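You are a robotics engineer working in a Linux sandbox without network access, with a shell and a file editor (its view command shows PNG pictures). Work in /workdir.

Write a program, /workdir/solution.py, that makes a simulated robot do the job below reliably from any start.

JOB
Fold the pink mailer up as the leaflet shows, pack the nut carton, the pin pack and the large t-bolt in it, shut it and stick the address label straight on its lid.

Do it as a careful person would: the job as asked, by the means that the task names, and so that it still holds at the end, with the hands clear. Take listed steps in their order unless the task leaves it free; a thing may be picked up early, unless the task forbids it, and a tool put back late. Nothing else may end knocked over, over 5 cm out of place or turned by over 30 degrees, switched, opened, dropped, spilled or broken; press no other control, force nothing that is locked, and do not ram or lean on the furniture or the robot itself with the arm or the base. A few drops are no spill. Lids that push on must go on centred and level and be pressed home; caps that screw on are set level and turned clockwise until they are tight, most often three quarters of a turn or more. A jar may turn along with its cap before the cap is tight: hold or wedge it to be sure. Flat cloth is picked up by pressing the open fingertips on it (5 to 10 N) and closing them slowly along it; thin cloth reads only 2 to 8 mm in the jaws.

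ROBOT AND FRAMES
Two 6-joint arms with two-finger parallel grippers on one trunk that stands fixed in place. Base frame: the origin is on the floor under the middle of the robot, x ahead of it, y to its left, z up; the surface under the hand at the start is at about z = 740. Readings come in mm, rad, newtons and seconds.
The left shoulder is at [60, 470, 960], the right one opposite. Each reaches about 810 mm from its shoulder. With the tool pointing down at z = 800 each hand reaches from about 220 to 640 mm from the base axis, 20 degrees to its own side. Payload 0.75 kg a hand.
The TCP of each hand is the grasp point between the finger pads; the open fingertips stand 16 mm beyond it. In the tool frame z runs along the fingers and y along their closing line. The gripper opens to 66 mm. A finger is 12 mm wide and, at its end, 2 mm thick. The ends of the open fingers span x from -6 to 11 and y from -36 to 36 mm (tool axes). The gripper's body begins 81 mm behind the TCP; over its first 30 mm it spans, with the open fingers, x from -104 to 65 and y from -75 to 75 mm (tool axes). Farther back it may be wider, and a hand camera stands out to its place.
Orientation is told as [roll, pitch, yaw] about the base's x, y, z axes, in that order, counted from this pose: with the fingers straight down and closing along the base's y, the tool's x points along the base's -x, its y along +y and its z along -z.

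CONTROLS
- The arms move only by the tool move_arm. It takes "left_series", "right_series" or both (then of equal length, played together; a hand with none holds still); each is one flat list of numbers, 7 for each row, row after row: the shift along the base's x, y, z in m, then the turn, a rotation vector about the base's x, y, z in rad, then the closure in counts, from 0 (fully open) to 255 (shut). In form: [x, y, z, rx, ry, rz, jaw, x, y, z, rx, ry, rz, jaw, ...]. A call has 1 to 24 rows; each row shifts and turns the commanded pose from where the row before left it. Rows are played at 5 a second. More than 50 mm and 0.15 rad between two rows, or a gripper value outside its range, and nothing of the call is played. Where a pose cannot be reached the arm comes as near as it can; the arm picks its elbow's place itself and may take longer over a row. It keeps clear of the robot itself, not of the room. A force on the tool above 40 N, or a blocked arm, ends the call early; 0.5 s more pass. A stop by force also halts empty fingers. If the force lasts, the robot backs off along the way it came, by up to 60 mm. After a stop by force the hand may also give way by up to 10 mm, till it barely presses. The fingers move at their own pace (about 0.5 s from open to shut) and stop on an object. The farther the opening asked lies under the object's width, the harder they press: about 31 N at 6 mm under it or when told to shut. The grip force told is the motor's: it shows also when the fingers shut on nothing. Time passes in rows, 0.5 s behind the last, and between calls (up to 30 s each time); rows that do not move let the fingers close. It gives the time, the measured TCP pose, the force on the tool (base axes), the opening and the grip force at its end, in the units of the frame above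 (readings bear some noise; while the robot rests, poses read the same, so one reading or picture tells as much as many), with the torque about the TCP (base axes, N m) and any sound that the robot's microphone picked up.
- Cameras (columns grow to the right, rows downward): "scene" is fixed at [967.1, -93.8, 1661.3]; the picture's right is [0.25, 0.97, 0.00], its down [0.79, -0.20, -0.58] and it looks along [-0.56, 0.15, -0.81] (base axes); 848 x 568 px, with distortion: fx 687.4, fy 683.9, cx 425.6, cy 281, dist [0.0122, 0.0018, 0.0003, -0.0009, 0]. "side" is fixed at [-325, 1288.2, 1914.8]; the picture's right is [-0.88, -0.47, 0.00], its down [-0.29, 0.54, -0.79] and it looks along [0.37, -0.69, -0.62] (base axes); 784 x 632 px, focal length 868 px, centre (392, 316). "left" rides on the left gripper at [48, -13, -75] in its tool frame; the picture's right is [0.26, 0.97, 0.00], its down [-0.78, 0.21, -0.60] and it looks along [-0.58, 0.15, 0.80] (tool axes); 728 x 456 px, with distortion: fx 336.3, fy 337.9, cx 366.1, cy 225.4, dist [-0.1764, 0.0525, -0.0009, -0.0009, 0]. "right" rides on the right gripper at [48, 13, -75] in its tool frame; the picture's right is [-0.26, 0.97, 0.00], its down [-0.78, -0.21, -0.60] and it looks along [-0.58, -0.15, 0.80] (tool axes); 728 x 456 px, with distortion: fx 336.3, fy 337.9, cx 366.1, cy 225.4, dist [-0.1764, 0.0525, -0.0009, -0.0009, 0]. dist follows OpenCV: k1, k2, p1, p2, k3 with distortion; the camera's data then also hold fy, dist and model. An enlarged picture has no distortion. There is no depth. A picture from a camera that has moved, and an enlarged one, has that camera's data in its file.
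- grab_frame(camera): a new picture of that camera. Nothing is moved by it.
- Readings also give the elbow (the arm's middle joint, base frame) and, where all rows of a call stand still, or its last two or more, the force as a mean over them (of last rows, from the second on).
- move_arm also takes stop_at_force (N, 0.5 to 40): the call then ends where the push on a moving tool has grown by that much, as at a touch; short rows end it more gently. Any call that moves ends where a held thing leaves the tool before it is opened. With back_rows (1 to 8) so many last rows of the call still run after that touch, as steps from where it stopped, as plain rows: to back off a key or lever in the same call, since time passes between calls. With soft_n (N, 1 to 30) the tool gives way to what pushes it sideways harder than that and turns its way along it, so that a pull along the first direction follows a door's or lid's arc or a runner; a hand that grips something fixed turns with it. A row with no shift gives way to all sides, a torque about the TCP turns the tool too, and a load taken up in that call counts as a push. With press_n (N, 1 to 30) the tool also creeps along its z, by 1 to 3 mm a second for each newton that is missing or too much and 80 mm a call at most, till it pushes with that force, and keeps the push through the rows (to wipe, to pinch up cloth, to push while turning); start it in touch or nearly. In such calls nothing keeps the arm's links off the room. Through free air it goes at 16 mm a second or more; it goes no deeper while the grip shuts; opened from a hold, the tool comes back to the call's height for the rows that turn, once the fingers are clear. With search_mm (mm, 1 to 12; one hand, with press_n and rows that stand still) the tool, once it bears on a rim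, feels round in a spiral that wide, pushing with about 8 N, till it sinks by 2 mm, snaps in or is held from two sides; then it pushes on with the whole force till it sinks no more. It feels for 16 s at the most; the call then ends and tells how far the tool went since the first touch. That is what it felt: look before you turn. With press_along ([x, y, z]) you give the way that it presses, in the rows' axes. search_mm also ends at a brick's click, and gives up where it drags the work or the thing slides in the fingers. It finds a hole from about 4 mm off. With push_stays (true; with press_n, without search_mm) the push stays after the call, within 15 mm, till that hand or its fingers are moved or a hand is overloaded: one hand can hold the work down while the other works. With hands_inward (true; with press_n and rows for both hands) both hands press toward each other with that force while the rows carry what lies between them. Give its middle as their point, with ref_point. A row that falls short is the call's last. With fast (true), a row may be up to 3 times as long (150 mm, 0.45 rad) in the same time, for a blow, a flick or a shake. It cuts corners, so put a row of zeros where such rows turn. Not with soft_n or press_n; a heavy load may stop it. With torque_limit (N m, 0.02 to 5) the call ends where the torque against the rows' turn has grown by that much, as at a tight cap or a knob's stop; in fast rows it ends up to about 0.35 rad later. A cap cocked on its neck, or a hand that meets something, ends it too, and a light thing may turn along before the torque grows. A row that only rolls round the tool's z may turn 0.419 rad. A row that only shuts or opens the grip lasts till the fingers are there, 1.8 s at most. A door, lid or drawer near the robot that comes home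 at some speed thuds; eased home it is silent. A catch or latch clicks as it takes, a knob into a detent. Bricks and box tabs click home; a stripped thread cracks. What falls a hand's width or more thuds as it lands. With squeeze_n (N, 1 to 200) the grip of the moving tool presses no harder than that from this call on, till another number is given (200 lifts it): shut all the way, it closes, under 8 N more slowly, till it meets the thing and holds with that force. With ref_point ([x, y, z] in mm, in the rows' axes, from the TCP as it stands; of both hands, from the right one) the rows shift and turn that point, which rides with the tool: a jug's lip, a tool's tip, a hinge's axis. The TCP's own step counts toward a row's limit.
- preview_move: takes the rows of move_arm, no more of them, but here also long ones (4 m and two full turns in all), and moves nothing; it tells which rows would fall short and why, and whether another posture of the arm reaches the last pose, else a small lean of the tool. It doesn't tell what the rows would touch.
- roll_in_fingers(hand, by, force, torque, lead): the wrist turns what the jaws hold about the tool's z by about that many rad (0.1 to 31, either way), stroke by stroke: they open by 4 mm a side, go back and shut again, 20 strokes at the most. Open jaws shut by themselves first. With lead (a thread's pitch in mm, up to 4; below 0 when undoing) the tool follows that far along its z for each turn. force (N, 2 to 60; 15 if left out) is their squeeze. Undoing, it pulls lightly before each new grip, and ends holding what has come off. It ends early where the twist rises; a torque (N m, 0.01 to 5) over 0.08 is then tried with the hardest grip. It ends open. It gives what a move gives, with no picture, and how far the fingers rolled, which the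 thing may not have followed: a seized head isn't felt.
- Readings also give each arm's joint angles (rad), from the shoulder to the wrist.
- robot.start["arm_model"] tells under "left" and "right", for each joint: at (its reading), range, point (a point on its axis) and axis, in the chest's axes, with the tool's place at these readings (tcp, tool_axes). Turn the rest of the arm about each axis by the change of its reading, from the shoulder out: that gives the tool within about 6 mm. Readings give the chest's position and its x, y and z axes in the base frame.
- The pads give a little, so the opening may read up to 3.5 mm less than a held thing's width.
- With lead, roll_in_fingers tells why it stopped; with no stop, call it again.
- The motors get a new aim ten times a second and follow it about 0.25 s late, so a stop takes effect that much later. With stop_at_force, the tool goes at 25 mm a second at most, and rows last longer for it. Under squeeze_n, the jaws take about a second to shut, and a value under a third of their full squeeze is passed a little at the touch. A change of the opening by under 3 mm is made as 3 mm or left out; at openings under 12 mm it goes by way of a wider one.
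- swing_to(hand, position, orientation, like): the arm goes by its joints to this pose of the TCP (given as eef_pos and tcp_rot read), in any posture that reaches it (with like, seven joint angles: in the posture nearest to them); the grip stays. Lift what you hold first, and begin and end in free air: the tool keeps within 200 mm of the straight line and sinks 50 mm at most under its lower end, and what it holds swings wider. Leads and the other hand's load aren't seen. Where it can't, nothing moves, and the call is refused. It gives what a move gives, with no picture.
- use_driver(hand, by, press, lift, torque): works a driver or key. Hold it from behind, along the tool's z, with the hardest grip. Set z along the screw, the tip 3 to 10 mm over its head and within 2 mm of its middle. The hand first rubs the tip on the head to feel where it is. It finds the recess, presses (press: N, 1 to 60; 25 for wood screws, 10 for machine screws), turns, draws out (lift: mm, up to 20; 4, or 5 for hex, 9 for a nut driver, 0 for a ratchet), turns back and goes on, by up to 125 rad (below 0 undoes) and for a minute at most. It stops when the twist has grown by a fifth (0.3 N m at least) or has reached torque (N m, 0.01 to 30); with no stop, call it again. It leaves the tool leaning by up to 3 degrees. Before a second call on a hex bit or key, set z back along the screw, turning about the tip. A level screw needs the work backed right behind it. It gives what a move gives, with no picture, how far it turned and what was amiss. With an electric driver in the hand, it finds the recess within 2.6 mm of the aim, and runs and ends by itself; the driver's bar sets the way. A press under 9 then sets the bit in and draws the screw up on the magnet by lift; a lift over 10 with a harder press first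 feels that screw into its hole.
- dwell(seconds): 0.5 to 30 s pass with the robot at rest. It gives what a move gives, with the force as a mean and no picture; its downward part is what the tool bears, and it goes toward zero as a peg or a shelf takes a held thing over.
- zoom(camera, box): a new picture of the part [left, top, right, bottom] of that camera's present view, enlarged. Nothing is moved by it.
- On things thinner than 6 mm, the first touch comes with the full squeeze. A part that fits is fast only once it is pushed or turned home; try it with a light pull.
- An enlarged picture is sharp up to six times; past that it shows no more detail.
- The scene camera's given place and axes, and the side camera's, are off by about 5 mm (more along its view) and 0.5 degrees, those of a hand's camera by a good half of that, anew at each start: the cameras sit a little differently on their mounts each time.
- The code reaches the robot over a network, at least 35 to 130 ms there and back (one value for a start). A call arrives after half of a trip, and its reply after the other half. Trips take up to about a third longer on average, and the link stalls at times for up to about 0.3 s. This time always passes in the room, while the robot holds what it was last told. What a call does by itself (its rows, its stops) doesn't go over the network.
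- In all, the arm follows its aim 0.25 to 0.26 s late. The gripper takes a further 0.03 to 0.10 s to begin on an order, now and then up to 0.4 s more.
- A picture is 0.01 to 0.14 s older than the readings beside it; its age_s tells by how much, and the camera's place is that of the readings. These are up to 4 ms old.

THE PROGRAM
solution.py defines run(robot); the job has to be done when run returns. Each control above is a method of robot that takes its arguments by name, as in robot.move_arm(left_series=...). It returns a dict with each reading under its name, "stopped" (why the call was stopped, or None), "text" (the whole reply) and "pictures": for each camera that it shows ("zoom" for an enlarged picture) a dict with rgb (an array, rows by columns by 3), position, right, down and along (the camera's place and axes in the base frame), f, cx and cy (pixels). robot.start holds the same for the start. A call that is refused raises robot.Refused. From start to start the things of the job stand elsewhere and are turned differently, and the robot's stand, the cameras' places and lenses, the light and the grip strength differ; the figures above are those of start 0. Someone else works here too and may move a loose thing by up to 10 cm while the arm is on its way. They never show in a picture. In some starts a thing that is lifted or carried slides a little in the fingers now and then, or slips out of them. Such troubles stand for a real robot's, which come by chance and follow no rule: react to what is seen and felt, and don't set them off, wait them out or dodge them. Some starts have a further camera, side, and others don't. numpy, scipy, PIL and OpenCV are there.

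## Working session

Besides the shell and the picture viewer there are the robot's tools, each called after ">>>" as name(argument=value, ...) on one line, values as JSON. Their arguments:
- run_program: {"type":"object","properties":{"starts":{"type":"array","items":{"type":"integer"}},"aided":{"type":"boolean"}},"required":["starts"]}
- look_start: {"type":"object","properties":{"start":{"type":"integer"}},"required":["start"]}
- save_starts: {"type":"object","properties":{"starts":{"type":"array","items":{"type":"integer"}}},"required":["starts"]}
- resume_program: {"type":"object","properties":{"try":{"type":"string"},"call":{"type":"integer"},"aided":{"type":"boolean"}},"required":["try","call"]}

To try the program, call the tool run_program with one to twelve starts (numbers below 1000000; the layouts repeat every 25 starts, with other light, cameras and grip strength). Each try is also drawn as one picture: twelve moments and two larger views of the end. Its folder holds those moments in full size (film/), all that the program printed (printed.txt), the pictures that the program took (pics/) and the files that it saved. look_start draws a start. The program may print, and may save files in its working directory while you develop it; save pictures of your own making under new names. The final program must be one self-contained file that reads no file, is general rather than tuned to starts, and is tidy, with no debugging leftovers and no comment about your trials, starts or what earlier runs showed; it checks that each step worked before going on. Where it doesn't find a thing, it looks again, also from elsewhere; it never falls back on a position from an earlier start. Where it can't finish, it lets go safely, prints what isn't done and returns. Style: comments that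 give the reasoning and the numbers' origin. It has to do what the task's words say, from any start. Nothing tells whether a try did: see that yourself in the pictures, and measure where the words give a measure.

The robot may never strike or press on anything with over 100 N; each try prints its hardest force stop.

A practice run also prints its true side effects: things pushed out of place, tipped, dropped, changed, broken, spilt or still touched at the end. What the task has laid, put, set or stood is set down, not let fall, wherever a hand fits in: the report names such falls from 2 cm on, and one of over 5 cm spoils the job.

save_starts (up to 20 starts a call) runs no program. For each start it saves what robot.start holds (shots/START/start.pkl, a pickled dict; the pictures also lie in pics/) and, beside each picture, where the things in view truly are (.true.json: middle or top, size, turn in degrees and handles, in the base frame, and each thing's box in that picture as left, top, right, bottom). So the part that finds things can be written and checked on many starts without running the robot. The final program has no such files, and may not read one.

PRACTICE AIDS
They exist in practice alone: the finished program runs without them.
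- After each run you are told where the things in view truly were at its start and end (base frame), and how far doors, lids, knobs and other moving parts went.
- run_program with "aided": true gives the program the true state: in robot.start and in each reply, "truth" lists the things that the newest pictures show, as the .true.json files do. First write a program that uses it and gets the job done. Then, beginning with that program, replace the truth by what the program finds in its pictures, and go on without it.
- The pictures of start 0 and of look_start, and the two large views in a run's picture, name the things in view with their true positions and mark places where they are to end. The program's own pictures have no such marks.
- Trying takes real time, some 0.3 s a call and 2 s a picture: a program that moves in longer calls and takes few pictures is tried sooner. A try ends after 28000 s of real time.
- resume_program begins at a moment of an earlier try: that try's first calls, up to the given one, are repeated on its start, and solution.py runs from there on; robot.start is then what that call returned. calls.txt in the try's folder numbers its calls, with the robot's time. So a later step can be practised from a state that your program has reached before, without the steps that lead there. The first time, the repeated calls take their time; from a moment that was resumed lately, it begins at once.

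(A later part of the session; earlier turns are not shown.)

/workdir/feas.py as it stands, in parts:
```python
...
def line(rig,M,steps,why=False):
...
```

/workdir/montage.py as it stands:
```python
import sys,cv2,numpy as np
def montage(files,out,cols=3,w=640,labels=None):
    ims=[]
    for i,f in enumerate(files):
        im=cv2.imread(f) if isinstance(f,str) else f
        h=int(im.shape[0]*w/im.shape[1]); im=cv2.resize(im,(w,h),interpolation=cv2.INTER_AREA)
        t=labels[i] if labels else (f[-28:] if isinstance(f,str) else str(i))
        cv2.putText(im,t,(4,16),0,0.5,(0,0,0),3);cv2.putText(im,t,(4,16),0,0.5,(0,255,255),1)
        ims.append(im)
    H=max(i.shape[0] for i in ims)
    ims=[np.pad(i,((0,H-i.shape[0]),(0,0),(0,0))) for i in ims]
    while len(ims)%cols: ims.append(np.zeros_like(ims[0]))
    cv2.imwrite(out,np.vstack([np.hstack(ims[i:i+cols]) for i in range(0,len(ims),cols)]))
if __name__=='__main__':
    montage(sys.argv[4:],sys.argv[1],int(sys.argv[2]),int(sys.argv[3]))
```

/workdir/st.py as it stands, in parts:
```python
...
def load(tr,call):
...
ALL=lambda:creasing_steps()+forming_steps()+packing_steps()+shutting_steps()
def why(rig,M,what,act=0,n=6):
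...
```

>>> run_program(starts=[0,1,2,4], aided=true)

```text
start 0: the program ran to its end; ended at 759 s after 404 calls; force stops 0; side effects: none; picture: runs/055_start0/film.png
truly, at the start (base frame, mm): pink mailer middle [361.0, 2.0, 741.0], turned -93.0 degrees; nut carton middle [427.0, 401.0, 760.0], turned 60.0 degrees; pink mailer inside top [365.0, 2.0, 742.0], turned -93.0 degrees; pin pack middle [395.0, 338.0, 761.0], turned 60.0 degrees; large t-bolt middle [462.0, 461.0, 760.0], turned 60.0 degrees; address label middle [299.0, -318.0, 815.0], turned -76.0 degrees; pink mailer front wall middle [279.0, 7.0, 741.0], turned to 0.0 degrees (shut 90.0, open 0.0); pink mailer right outer wall middle [355.0, -112.0, 741.0], turned to -0.0 degrees (shut 90.0, open 0.0); pink mailer back wall middle [444.0, -2.0, 741.0], turned to -0.0 degrees (shut 90.0, open 0.0); pink mailer right front ear middle [275.0, -100.0, 741.0], turned to -0.0 degrees (shut 90.0, open 0.0); pink mailer right wall top middle [353.0, -144.0, 741.0], turned to 0.0 degrees (shut 90.0, open 0.0); pink mailer right back ear middle [436.0, -108.0, 741.0], turned to 0.0 degrees (shut 90.0, open 0.0); pink mailer right inner wall middle [352.0, -174.0, 741.0], turned to 0.0 degrees (shut 90.0, open 0.0); pink mailer left outer wall middle [367.0, 117.0, 741.0], turned to -0.0 degrees (shut 90.0, open 0.0); pink mailer left front ear middle [286.0, 113.0, 741.0], turned to -0.0 degrees (shut 90.0, open 0.0); pink mailer left back ear middle [447.0, 105.0, 741.0], turned to 0.0 degrees (shut 90.0, open 0.0)
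truly, at the end (base frame, mm): pink mailer middle [366.0, 26.0, 775.0], turned -96.0 degrees; nut carton middle [427.0, 401.0, 760.0], turned 60.0 degrees; pink mailer inside top [370.0, 26.0, 773.0], turned -96.0 degrees; pin pack middle [395.0, 338.0, 761.0], turned 60.0 degrees; large t-bolt middle [462.0, 461.0, 760.0], turned 60.0 degrees; address label middle [299.0, -318.0, 815.0], turned -76.0 degrees; pink mailer right inner wall middle [356.0, -149.0, 783.0], turned to 17.6 degrees (shut 90.0, open 0.0); pink mailer left inner wall middle [393.0, 199.0, 787.0], turned to 18.6 degrees (shut 90.0, open 0.0); label feeder middle [341.0, -308.0, 777.0], turned -76.0 degrees; pink mailer right wall top middle [353.0, -119.0, 776.0], turned to 0.9 degrees (shut 90.0, open 0.0); pink mailer right front ear middle [351.0, -56.0, 822.0], turned to 89.6 degrees (shut 90.0, open 0.0); pink mailer left wall top middle [384.0, 172.0, 779.0], turned to -0.4 degrees (shut 90.0, open 0.0); pink mailer left front ear middle [367.0, 111.0, 822.0], turned to 88.8 degrees (shut 90.0, open 0.0); pink mailer right outer wall middle [355.0, -88.0, 775.0], turned to 0.5 degrees (shut 90.0, open 0.0); pink mailer left outer wall middle [379.0, 141.0, 777.0], turned to 4.4 degrees (shut 90.0, open 0.0); sample board middle [427.0, 401.0, 749.0], turned 60.0 degrees
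truly, parts that move: pink mailer front wall turns from 90 (shut) to 0 (open) degrees: 0 at the start, -0.2 to 143.3 on the way, 79.7 at the end; pink mailer right outer wall turns from 90 (shut) to 0 (open) degrees: -0 at the start, -0.1 to 2.1 on the way, 0.5 at the end; pink mailer back wall turns from 90 (shut) to 0 (open) degrees: -0 at the start, -0.4 to 87.5 on the way, 39.8 at the end; pink mailer right front ear turns from 90 (shut) to 0 (open) degrees: -0 at the start, -10.9 to 172 on the way, 89.6 at the end; pink mailer right wall top turns from 90 (shut) to 0 (open) degrees: 0 at the start, -0.9 to 6.4 on the way, 0.9 at the end; pink mailer right back ear turns from 90 (shut) to 0 (open) degrees: 0 at the start, 0 to 172 on the way, 85.1 at the end; pink mailer right inner wall turns from 90 (shut) to 0 (open) degrees: 0 at the start, 0 to 44.5 on the way, 17.6 at the end; pink mailer left outer wall turns from 90 (shut) to 0 (open) degrees: -0 at the start, -0.1 to 4.4 on the way, 4.4 at the end
[384] form the box: the tabs of the left wall do not click in
[404] Giving up: the mailer does not look as it should. Not done: form the box, pack the nut carton, pack the pin pack, pack the large t-bolt, fold the flap, fold the left wing, fold the right wing, lower the lid, shut the lid, stick the label on, press the label down
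end: call 404 t 759 cpu 105 retries [] last form the box

start 1: the program ran to its end; ended at 813 s after 435 calls; force stops 0; side effects: none; picture: runs/055_start1/film.png
truly, at the start (base frame, mm): pink mailer middle [387.0, -165.0, 741.0], turned -108.0 degrees; nut carton middle [470.0, 222.0, 760.0], turned -10.0 degrees; pink mailer inside top [391.0, -166.0, 742.0], turned -108.0 degrees; pin pack middle [400.0, 230.0, 761.0], turned -10.0 degrees; large t-bolt middle [538.0, 210.0, 760.0], turned -10.0 degrees; address label middle [389.0, -475.0, 815.0], turned -61.0 degrees; pink mailer front wall middle [309.0, -140.0, 741.0], turned to 0.0 degrees (shut 90.0, open 0.0); pink mailer right front ear middle [277.0, -242.0, 741.0], turned to -0.0 degrees (shut 90.0, open 0.0); pink mailer right outer wall middle [352.0, -274.0, 741.0], turned to -0.0 degrees (shut 90.0, open 0.0); pink mailer left front ear middle [343.0, -38.0, 741.0], turned to -0.0 degrees (shut 90.0, open 0.0); pink mailer right wall top middle [342.0, -304.0, 741.0], turned to 0.0 degrees (shut 90.0, open 0.0); pink mailer left outer wall middle [422.0, -55.0, 741.0], turned to -0.0 degrees (shut 90.0, open 0.0); pink mailer back wall middle [465.0, -190.0, 741.0], turned to -0.0 degrees (shut 90.0, open 0.0); pink mailer right inner wall middle [333.0, -333.0, 741.0], turned to 0.0 degrees (shut 90.0, open 0.0); pink mailer right back ear middle [431.0, -291.0, 741.0], turned to 0.0 degrees (shut 90.0, open 0.0); pink mailer left wall top middle [432.0, -26.0, 741.0], turned to 0.0 degrees (shut 90.0, open 0.0)
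truly, at the end (base frame, mm): pink mailer middle [390.0, -60.0, 741.0], turned -87.0 degrees; nut carton middle [470.0, 222.0, 760.0], turned -10.0 degrees; pink mailer inside top [394.0, -59.0, 742.0], turned -87.0 degrees; pin pack middle [400.0, 230.0, 761.0], turned -10.0 degrees; large t-bolt middle [538.0, 210.0, 760.0], turned -10.0 degrees; address label middle [389.0, -475.0, 815.0], turned -61.0 degrees; pink mailer left wall top middle [383.0, 62.0, 789.0], turned to 30.8 degrees (shut 90.0, open 0.0); pink mailer left inner wall middle [384.0, 37.0, 803.0], turned to 73.2 degrees (shut 90.0, open 0.0); pink mailer right inner wall middle [400.0, -235.0, 751.0], turned to 17.8 degrees (shut 90.0, open 0.0); pink mailer right front ear middle [360.0, -143.0, 771.0], turned to 95.3 degrees (shut 90.0, open 0.0); pink mailer right wall top middle [398.0, -206.0, 742.0], turned to 0.5 degrees (shut 90.0, open 0.0); pink mailer left outer wall middle [384.0, 44.0, 764.0], turned to 51.7 degrees (shut 90.0, open 0.0); sample board middle [470.0, 222.0, 749.0], turned -10.0 degrees; pink mailer right outer wall middle [396.0, -174.0, 741.0], turned to 0.7 degrees (shut 90.0, open 0.0); pink mailer left front ear middle [351.0, 23.0, 771.0], turned to 88.0 degrees (shut 90.0, open 0.0); pink mailer right back ear middle [451.0, -139.0, 777.0], turned to 90.6 degrees (shut 90.0, open 0.0)
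truly, parts that move: pink mailer front wall turns from 90 (shut) to 0 (open) degrees: 0 at the start, 0 to 142.2 on the way, 82.1 at the end; pink mailer right front ear turns from 90 (shut) to 0 (open) degrees: -0 at the start, -8.9 to 172 on the way, 95.3 at the end; pink mailer right outer wall turns from 90 (shut) to 0 (open) degrees: -0 at the start, -0.1 to 0.9 on the way, 0.7 at the end; pink mailer left front ear turns from 90 (shut) to 0 (open) degrees: -0 at the start, -8.9 to 172 on the way, 88 at the end; pink mailer right wall top turns from 90 (shut) to 0 (open) degrees: 0 at the start, 0 to 2.2 on the way, 0.5 at the end; pink mailer left outer wall turns from 90 (shut) to 0 (open) degrees: -0 at the start, -0.1 to 90.4 on the way, 51.7 at the end; pink mailer back wall turns from 90 (shut) to 0 (open) degrees: -0 at the start, -0 to 88.7 on the way, 44.6 at the end; pink mailer right inner wall turns from 90 (shut) to 0 (open) degrees: 0 at the start, 0 to 43.3 on the way, 17.8 at the end
[416] form the box: the tabs of the left wall do not click in
[435] Giving up: the mailer does not look as it should. Not done: form the box, pack the nut carton, pack the pin pack, pack the large t-bolt, fold the flap, fold the left wing, fold the right wing, lower the lid, shut the lid, stick the label on, press the label down
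end: call 435 t 810 cpu 85 retries [('lift the front', 2), ('lift the left back ear', 2)] last form the box

start 2: the program ran to its end; ended at 959 s after 449 calls; force stops 1, the hardest at 42 N; side effects: none; picture: runs/055_start2/film.png
truly, at the start (base frame, mm): pink mailer middle [322.0, -67.0, 741.0], turned -96.0 degrees; nut carton middle [432.0, 294.0, 760.0], turned -106.0 degrees; pink mailer inside top [326.0, -68.0, 742.0], turned -96.0 degrees; pin pack middle [447.0, 362.0, 761.0], turned -106.0 degrees; large t-bolt middle [414.0, 226.0, 760.0], turned -106.0 degrees; address label middle [340.0, -422.0, 815.0], turned -71.0 degrees; pink mailer front wall middle [240.0, -59.0, 741.0], turned to 0.0 degrees (shut 90.0, open 0.0); pink mailer right front ear middle [231.0, -166.0, 741.0], turned to -0.0 degrees (shut 90.0, open 0.0); pink mailer right outer wall middle [311.0, -182.0, 741.0], turned to -0.0 degrees (shut 90.0, open 0.0); pink mailer left front ear middle [252.0, 47.0, 741.0], turned to -0.0 degrees (shut 90.0, open 0.0); pink mailer left inner wall middle [339.0, 109.0, 741.0], turned to 0.0 degrees (shut 90.0, open 0.0); pink mailer left wall top middle [336.0, 78.0, 741.0], turned to 0.0 degrees (shut 90.0, open 0.0); pink mailer right wall top middle [307.0, -213.0, 741.0], turned to 0.0 degrees (shut 90.0, open 0.0); pink mailer left outer wall middle [333.0, 47.0, 741.0], turned to -0.0 degrees (shut 90.0, open 0.0); pink mailer back wall middle [404.0, -75.0, 741.0], turned to -0.0 degrees (shut 90.0, open 0.0); pink mailer right inner wall middle [304.0, -244.0, 741.0], turned to 0.0 degrees (shut 90.0, open 0.0)
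truly, at the end (base frame, mm): pink mailer middle [330.0, 41.0, 777.0], turned -113.0 degrees; nut carton middle [432.0, 294.0, 760.0], turned -106.0 degrees; pink mailer inside top [333.0, 40.0, 775.0], turned -113.0 degrees; pin pack middle [447.0, 362.0, 761.0], turned -106.0 degrees; large t-bolt middle [414.0, 227.0, 760.0], turned -105.0 degrees; address label middle [340.0, -422.0, 815.0], turned -71.0 degrees; pink mailer right inner wall middle [316.0, -109.0, 827.0], turned to 25.2 degrees (shut 90.0, open 0.0); pink mailer left front ear middle [357.0, 127.0, 829.0], turned to 74.0 degrees (shut 90.0, open 0.0); pink mailer right wall top middle [303.0, -90.0, 806.0], turned to 1.4 degrees (shut 90.0, open 0.0); pink mailer left inner wall middle [405.0, 200.0, 785.0], turned to 18.9 degrees (shut 90.0, open 0.0); pink mailer left wall top middle [388.0, 176.0, 778.0], turned to 1.0 degrees (shut 90.0, open 0.0); pink mailer left outer wall middle [375.0, 147.0, 777.0], turned to 1.0 degrees (shut 90.0, open 0.0); pink mailer right front ear middle [288.0, -37.0, 829.0], turned to 77.2 degrees (shut 90.0, open 0.0); pink mailer right outer wall middle [300.0, -63.0, 791.0], turned to 41.1 degrees (shut 90.0, open 0.0); sample board middle [432.0, 294.0, 749.0], turned -106.0 degrees; pink mailer front wall middle [304.0, 53.0, 839.0], turned to 71.2 degrees (shut 90.0, open 0.0)
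truly, parts that move: pink mailer front wall turns from 90 (shut) to 0 (open) degrees: 0 at the start, 0 to 141.1 on the way, 71.2 at the end; pink mailer right front ear turns from 90 (shut) to 0 (open) degrees: -0 at the start, -6.6 to 172 on the way, 77.2 at the end; pink mailer right outer wall turns from 90 (shut) to 0 (open) degrees: -0 at the start, -0.1 to 74.4 on the way, 41.1 at the end; pink mailer left front ear turns from 90 (shut) to 0 (open) degrees: -0 at the start, -6.6 to 172 on the way, 74 at the end; pink mailer left inner wall turns from 90 (shut) to 0 (open) degrees: 0 at the start, 0 to 43.3 on the way, 18.9 at the end; pink mailer left wall top turns from 90 (shut) to 0 (open) degrees: 0 at the start, -0.3 to 3.2 on the way, 1 at the end; pink mailer right wall top turns from 90 (shut) to 0 (open) degrees: 0 at the start, 0 to 13.3 on the way, 1.4 at the end; pink mailer left outer wall turns from 90 (shut) to 0 (open) degrees: -0 at the start, -0.1 to 2 on the way, 1 at the end
[426] form the box: a move was stopped: stopped in row 8 (right hand): the force on the tool passed its limit at 42 N (the readings are from after the stop); the commanded pose is now the measured one
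[449] Giving up: the mailer does not look as it should. Not done: form the box, pack the nut carton, pack the pin pack, pack the large t-bolt, fold the flap, fold the left wing, fold the right wing, lower the lid, shut the lid, stick the label on, press the label down
end: call 449 t 958 cpu 133 retries [('lift the left back ear', 4)] last form the box

start 4: the program ran to its end; ended at 881 s after 456 calls; force stops 0; side effects: none; picture: runs/055_start4/film.png
truly, at the start (base frame, mm): pink mailer middle [317.0, -29.0, 741.0], turned -112.0 degrees; nut carton middle [356.0, 415.0, 760.0], turned 89.0 degrees; pink mailer inside top [321.0, -31.0, 742.0], turned -112.0 degrees; pin pack middle [359.0, 345.0, 761.0], turned 89.0 degrees; large t-bolt middle [357.0, 485.0, 760.0], turned 89.0 degrees; address label middle [339.0, -353.0, 815.0], turned -98.0 degrees; pink mailer back wall middle [393.0, -60.0, 741.0], turned to -0.0 degrees (shut 90.0, open 0.0); pink mailer left outer wall middle [360.0, 77.0, 741.0], turned to -0.0 degrees (shut 90.0, open 0.0); pink mailer left back ear middle [432.0, 39.0, 741.0], turned to 0.0 degrees (shut 90.0, open 0.0); pink mailer front wall middle [241.0, 2.0, 741.0], turned to 0.0 degrees (shut 90.0, open 0.0); sample board middle [356.0, 415.0, 749.0], turned 89.0 degrees; pink mailer left wall top middle [372.0, 106.0, 741.0], turned to 0.0 degrees (shut 90.0, open 0.0); pink mailer left front ear middle [282.0, 100.0, 741.0], turned to -0.0 degrees (shut 90.0, open 0.0); pink mailer right outer wall middle [274.0, -136.0, 741.0], turned to -0.0 degrees (shut 90.0, open 0.0); pink mailer right back ear middle [351.0, -159.0, 741.0], turned to 0.0 degrees (shut 90.0, open 0.0); pink mailer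 lid middle [469.0, -91.0, 741.0], turned to -0.0 degrees (shut 90.0, open 0.0)
truly, at the end (base frame, mm): pink mailer middle [384.0, -4.0, 741.0], turned -93.0 degrees; nut carton middle [356.0, 415.0, 760.0], turned 89.0 degrees; pink mailer inside top [388.0, -4.0, 742.0], turned -93.0 degrees; pin pack middle [359.0, 345.0, 761.0], turned 89.0 degrees; large t-bolt middle [357.0, 485.0, 760.0], turned 89.0 degrees; address label middle [339.0, -353.0, 815.0], turned -98.0 degrees; pink mailer left wall top middle [391.0, 118.0, 789.0], turned to 32.1 degrees (shut 90.0, open 0.0); pink mailer left inner wall middle [389.0, 92.0, 802.0], turned to 74.7 degrees (shut 90.0, open 0.0); label feeder middle [381.0, -359.0, 777.0], turned -98.0 degrees; pink mailer right inner wall middle [375.0, -179.0, 752.0], turned to 20.6 degrees (shut 90.0, open 0.0); pink mailer left front ear middle [355.0, 82.0, 771.0], turned to 88.7 degrees (shut 90.0, open 0.0); pink mailer left outer wall middle [390.0, 100.0, 764.0], turned to 51.3 degrees (shut 90.0, open 0.0); pink mailer right wall top middle [377.0, -150.0, 741.0], turned to 0.9 degrees (shut 90.0, open 0.0); pink mailer right front ear middle [346.0, -84.0, 771.0], turned to 93.1 degrees (shut 90.0, open 0.0); pink mailer left back ear middle [445.0, 76.0, 777.0], turned to 90.3 degrees (shut 90.0, open 0.0); pink mailer right outer wall middle [379.0, -119.0, 741.0], turned to 0.2 degrees (shut 90.0, open 0.0)
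truly, parts that move: pink mailer back wall turns from 90 (shut) to 0 (open) degrees: -0 at the start, -0 to 86.8 on the way, 44 at the end; pink mailer left outer wall turns from 90 (shut) to 0 (open) degrees: -0 at the start, -0.2 to 90.4 on the way, 51.3 at the end; pink mailer left back ear turns from 90 (shut) to 0 (open) degrees: 0 at the start, 0 to 172 on the way, 90.3 at the end; pink mailer front wall turns from 90 (shut) to 0 (open) degrees: 0 at the start, -1.6 to 145.5 on the way, 82 at the end; pink mailer left wall top turns from 90 (shut) to 0 (open) degrees: 0 at the start, -1.2 to 60.7 on the way, 32.1 at the end; pink mailer left front ear turns from 90 (shut) to 0 (open) degrees: -0 at the start, -15.6 to 172 on the way, 88.7 at the end; pink mailer right outer wall turns from 90 (shut) to 0 (open) degrees: -0 at the start, -0.1 to 0.6 on the way, 0.2 at the end; pink mailer right back ear turns from 90 (shut) to 0 (open) degrees: 0 at the start, 0 to 172 on the way, 89.2 at the end
[436] form the box: the tabs of the left wall do not click in
[456] Giving up: the mailer does not look as it should. Not done: form the box, pack the nut carton, pack the pin pack, pack the large t-bolt, fold the flap, fold the left wing, fold the right wing, lower the lid, shut the lid, stick the label on, press the label down
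end: call 456 t 878 cpu 98 retries [] last form the box
```

```bash
cd /workdir
for s in 0 1 2 4; do echo "--- $s"; grep -A22 "== form the box" runs/055_start$s/log.txt | cut -c1-200 | head -16; done
```

```text
--- 0
 294 == form the box 1
     plan back r ([-1.44, 44.0, -1.0], 1.0) ([-10.0, 110.0, 0.15, 0.0, 3.14], 0.3)
 310  671s seen (386.1 21.3 0.8) true (386 17 1) t0 lbe=98/88 rbe=96/90 sh [0.92]
     plan left wall l ([-0.0, -1.0], 0.5)
 324     snap_tabs 1763 true (383 22 0) t1 front=77 lo=3 rfe=93 l dP [-0.8  1.  -1.9] F [ 1. -1. -3.] op 0.9
 329     snap_tabs 1765 true (384 21 0) t0 lo=3 rfe=93 l dP [ 1.1 -0.2  2. ] F [-2.  3. -2.] op 0.9
 334     snap_tabs 1766 true (381 22 1) t0 lo=4 li=18 rfe=93 l dP [ 1.6  2.7 -4.4] F [ 4. -3. 16.] op 1.5
 339     snap_tabs 1770 true (381 22 2) t0 lo=4 li=18 rfe=93 l dP [-0.7  1.4 -2.7] F [ 6. -7. -4.] op 10.4
 344     snap_tabs 1765 true (381 23 1) t0 front=84 lo=4 rfe=93 l dP [-0.5  1.2 -2.1] F [ 1. -0. -0.] op 1.2
 349     snap_tabs 1766 true (381 23 1) t0 lo=4 li=18 rfe=93 l dP [ 0.4  1.9 -2.8] F [ 2. -1. 23.] op 1.4
 354     snap_tabs 1770 true (381 23 1) t0 front=85 lo=4 rfe=93 l dP [-1.4 -0.3 -0.8] F [ 4. -4. -3.] op 10.2
 359     snap_tabs 1765 true (381 23 1) t0 front=84 lo=4 rfe=93 l dP [-1.3 -0.7 -1.4] F [-2.  1. -0.] op 1.2
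 364     snap_tabs 1766 true (381 22 1) t0 lo=4 li=18 rfe=93 l dP [0.6 1.7 1. ] F [-0.  1. 21.] op 1.4
 369     snap_tabs 1770 true (381 22 1) t0 lo=4 rfe=93 l dP [-0.3  0.6 -2.5] F [-5.  6.  3.] op 10.3
 374     snap_tabs 1765 true (381 23 1) t0 front=84 lo=4 rfe=93 l dP [-1.1  1.3 -1.6] F [ 3. -4. -0.] op 1.0
 379     snap_tabs 1766 true (381 23 1) t0 lo=4 li=18 rfe=93 l dP [ 0.2  2.2 -2.8] F [ 1. -1. 27.] op 1.3
--- 1
 326 == form the box 1
     plan back r ([-1.68, 44.0, -1.0], 0.3) ([-10.0, 110.0, 0.35, 0.0, 3.93], 0.1)
 342  720s seen (394.6 -57.5 0.5) true (393 -54 1) t0 lbe=98/94 rfe=91/95 rbe=98/90 sh [0.95]
     plan left wall l ([0.1, -1.0], 1.0)
 356     snap_tabs 1763 true (394 -57 2) t0 lt=59 li=120 rfe=95 l dP [ 3.5 -1.9  4. ] F [ 2. -2.  7.] op 5.8
 361     snap_tabs 1765 true (391 -53 3) t0 lt=57 li=122 rfe=95 l dP [ 3.   0.4 -3. ] F [-0.  2.  1.] op 5.8
 366     snap_tabs 1766 true (391 -53 3) t0 lt=60 li=119 rfe=95 l dP [ 1.5  1.  -5.3] F [ 2. -2. 16.] op 5.8
 371     snap_tabs 1770 true (390 -53 3) t0 lt=58 li=120 rfe=95 l dP [-0.6  2.6 -4.4] F [ 5. -7. -3.] op 9.7
 376     snap_tabs 1765 true (390 -53 3) t0 lt=55 li=124 rfe=95 l dP [-0.3  1.6 -5.9] F [ 3. -3.  0.] op 5.4
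 381     snap_tabs 1766 true (390 -53 3) t0 lt=59 li=120 rfe=95 l dP [-0.2  1.5  1. ] F [-3.  5. 29.] op 5.8
 386     snap_tabs 1770 true (390 -53 3) t0 lt=55 li=121 rfe=95 l dP [ 0.3  1.  -4.8] F [0. 0. 4.] op 10.4
 391     snap_tabs 1765 true (390 -51 3) t1 lt=55 li=124 rfe=95 l dP [-1.7  3.7 -7.8] F [ 4. -5.  0.] op 5.8
 396     snap_tabs 1766 true (390 -51 3) t0 lt=59 li=120 rfe=95 l dP [-2.2  3.4 -8.2] F [-2.  3. 14.] op 6.1
 401     snap_tabs 1770 true (390 -51 3) t0 lt=55 li=122 rfe=95 l dP [-2.2  3.4 -7.1] F [ 1. -2. -3.] op 10.1
 406     snap_tabs 1765 true (391 -52 3) t0 lt=54 li=125 rfe=95 l dP [-0.9  2.1 -5.7] F [ 4. -5. -0.] op 5.4
 411     snap_tabs 1766 true (391 -52 3) t0 lt=59 li=120 rfe=95 l dP [ 0.2  1.8 -0. ] F [-3.  5. 31.] op 5.4
--- 2
 389 == form the box 1
     plan back l ([-1.14, 44.0, 1.0], 0.8) ([-10.0, -110.0, 0.15, 0.0, 0.0], 0.1)
 404  892s seen (355.1 -19.7 -4.3) true (358 -17 -4) t0 back=89/85 lfe=91/82 lbe=99/89 sh [0.95]
     plan right wall r ([-0.0, 1.0], 0.9)
 418     snap_tabs 1763 true (360 -13 -5) t0 lfe=82 ro=71 rt=5 ri=40 r dP [ 6.1 -4.8  7.9] F [ 1. -4. 21.] op 18.5
 423     snap_tabs 1765 true (360 -13 -5) t0 lfe=82 ro=74 rt=5 ri=39 r dP [ 6.9 -2.1  4.1] F [-3. -8. 11.] op 18.6
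   ! call 424 stopped in row 8 (right hand): the force on the tool passed its limit at 42 N (the readings are from after the stop); the commande
   trouble in snap_tabs 1766 ('l dP [ 2.2  6.4 -5.2] F [1. 3. 7.] op 0.9', array([395. ,  63.6, 776. ])) ('r dP [0. 0. 0.] F [ -3. -10.  38.] op 18.7', array([ 336.7, -110.4,  762.3]))
>> form the box: a move was stopped: stopped in row 8 (right hand): the force on the tool passed its limit at 42 N (the readings are from after the stop); the commanded pose is now the measured one
>> Giving up: the mailer does not look as it should. Not done: form the box, pack the nut carton, pack the pin pack, pack the large t-bolt, fold the flap, fold the left wing, fold the right wing, lowe
--- 4
 344 == form the box 1
     plan back r ([-1.33, 44.0, -1.0], 0.3) ([-10.0, 110.0, 0.35, -0.45, 0.0], 0.2)
 360  780s seen (389.9 -0.8 -1.2) true (385 -4 -2) t0 lbe=99/95 rbe=96/89 sh [0.93]
     plan left wall l ([0.1, -1.0], 0.7)
   ! call 369 stopped in row 24 (left hand): the held thing left the tool; the commanded pose is now the measured one
   ! call 370 stopped in row 1 (left hand): the held thing left the tool; the commanded pose is now the measured one
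 376     snap_tabs 1763 true (385 -4 -1) t0 lt=59 li=120 rfe=93 l dP [ 1.3 -1.1  3.2] F [-0. -1.  9.] op 5.2
 381     snap_tabs 1765 true (383 -3 0) t0 lt=54 li=124 rfe=93 l dP [ 1.1 -1.1 -2. ] F [-0.  1. -0.] op 5.5
 386     snap_tabs 1766 true (382 -2 0) t0 lt=57 li=121 rfe=93 l dP [ 0.7 -0.1  0.8] F [ 1. -1. 21.] op 6.0
 391     snap_tabs 1770 true (382 -2 0) t0 lt=53 li=124 rfe=93 l dP [ 0.5  0.4 -0.6] F [-2.  2.  2.] op 9.8
 396     snap_tabs 1765 true (383 -2 -1) t1 lt=54 li=125 rfe=93 l dP [ 0.2  0.7 -3.4] F [ 2. -2.  0.] op 5.4
 401     snap_tabs 1766 true (383 -2 -1) t0 lt=58 li=121 rfe=93 l dP [-0.1  0.4  2.4] F [-5.  7. 28.] op 5.5
 406     snap_tabs 1770 true (384 -3 -1) t0 lt=53 li=121 rfe=93 l dP [ 0.4 -2.6  0.2] F [-4.  5.  4.] op 10.5
 411     snap_tabs 1765 true (385 -1 -2) t0 lt=54 li=125 rfe=93 l dP [-2.1  2.3 -3.2] F [ 4. -5.  0.] op 5.5
 416     snap_tabs 1766 true (385 -2 -2) t0 lt=57 li=122 rfe=93 l dP [-0.3  1.5 -2.6] F [-2.  3. 16.] op 5.8
 421     snap_tabs 1770 true (387 -2 -2) t0 lt=52 li=123 rfe=93 l dP [ 1.7 -0.  -1.9] F [ 2. -4. -3.] op 10.0
```

```bash
cd /workdir
grep -E "seen|==|>>" runs/055_start2/log.txt | cut -c1-150 | sed -n 4,40p; rm -f v/a.png; python3 montage.py v/a.png 4 440 $(ls runs/055_start2/s_*.jpg | sed -n 1,4p) $(ls runs/055_start1/s_*.jpg | sed -n 1,4p)
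```

```text
  84  166s seen (360.6 -57.7 -7.3) true (366 -56 -7) t0 li=18/17 sh [0.92, 0.94]
  84 == lift the right inner 1
  99  196s seen (362.0 -56.8 -7.2) true (366 -56 -7) t0 ri=19/18 sh [0.94, 0.94]
  99 == lift the front 1
 111  220s seen (361.2 -56.4 -7.1) true (366 -56 -7) t0 front=11/? sh [0.93, 0.93]
 111 == fold the front 1
 135  303s seen (362.4 -56.6 -7.9) true (367 -55 -8) t0 front=81/? lfe=0/0 rfe=1/0 sh [0.92, 0.94]
 135 == lift the left back ear 1
 152  335s seen (367.5 -73.0 -2.8) true (372 -71 -3) t0 lbe=1/? sh [0.92, 0.93]
 152 == lift the left back ear 2
 169  366s seen (362.4 -79.9 -4.7) true (367 -78 -4) t0 lbe=1/? sh [0.93, 0.94]
 169 == lift the left back ear 3
 189  401s seen (367.6 -101.3 1.3) true (371 -100 1) t0 lbe=7/8 sh [0.93, 0.93]
 189 == lift the left back ear 4
 206  436s seen (371.1 -106.9 2.2) true (375 -105 3) t0 lbe=16/15 sh [0.94, 0.94]
 225  489s seen (344.9 -36.8 0.6) true (349 -35 1) t0 sh [0.95, 0.95]
 244  520s seen (347.4 -28.4 -1.6) true (351 -27 -1) t0 sh [0.94, 0.94]
 244 == fold the left back ear 1
 263  569s seen (346.8 -29.5 -1.8) true (352 -28 -2) t0 lbe=99/? sh [0.93, 0.95]
 263 == lift the right back ear 1
 277  598s seen (347.3 -30.9 -2.0) true (351 -29 -2) t0 rbe=15/? sh [0.95, 0.95]
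 277 == fold the right back ear 1
 297  648s seen (346.1 -28.2 -1.9) true (351 -27 -2) t0 rbe=99/? sh [0.94, 0.94]
 297 == raise the back 1
 315  689s seen (347.2 -29.3 -1.5) true (351 -27 -1) t0 back=29/28 lbe=99/94 rbe=99/90 sh [0.92]
 328  719s seen (348.7 -29.0 -0.5) true (353 -26 -1) t0 back=38/38 lbe=99/94 rbe=99/90 sh [0.89]
 341  748s seen (348.7 -27.9 -0.7) true (353 -27 -1) t0 back=43/44 lbe=99/94 rbe=99/89 sh [0.92]
 347  756s seen (348.7 -28.8 -0.7) true (353 -27 -1) t0 back=43/? lbe=99/94 sh [0.92, 0.92]
 347 == fold the left front ear 1
 368  813s seen (349.6 -31.7 -2.9) true (354 -30 -3) t0 front=79/? lfe=91/93 rbe=99/89 sh [0.95, 0.94]
 368 == fold the right front ear 1
 389  862s seen (353.9 -20.1 -4.7) true (359 -18 -5) t0 front=75/? lfe=91/82 rfe=97/95 sh [0.91, 0.92]
 389 == form the box 1
 404  892s seen (355.1 -19.7 -4.3) true (358 -17 -4) t0 back=89/85 lfe=91/82 lbe=99/89 sh [0.95]
>> form the box: a move was stopped: stopped in row 8 (right hand): the force on the tool passed its limit at 42 N (the readings are from after the st
>> Giving up: the mailer does not look as it should. Not done: form the box, pack the nut carton, pack the pin pack, pack the large t-bolt, fold the f
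```

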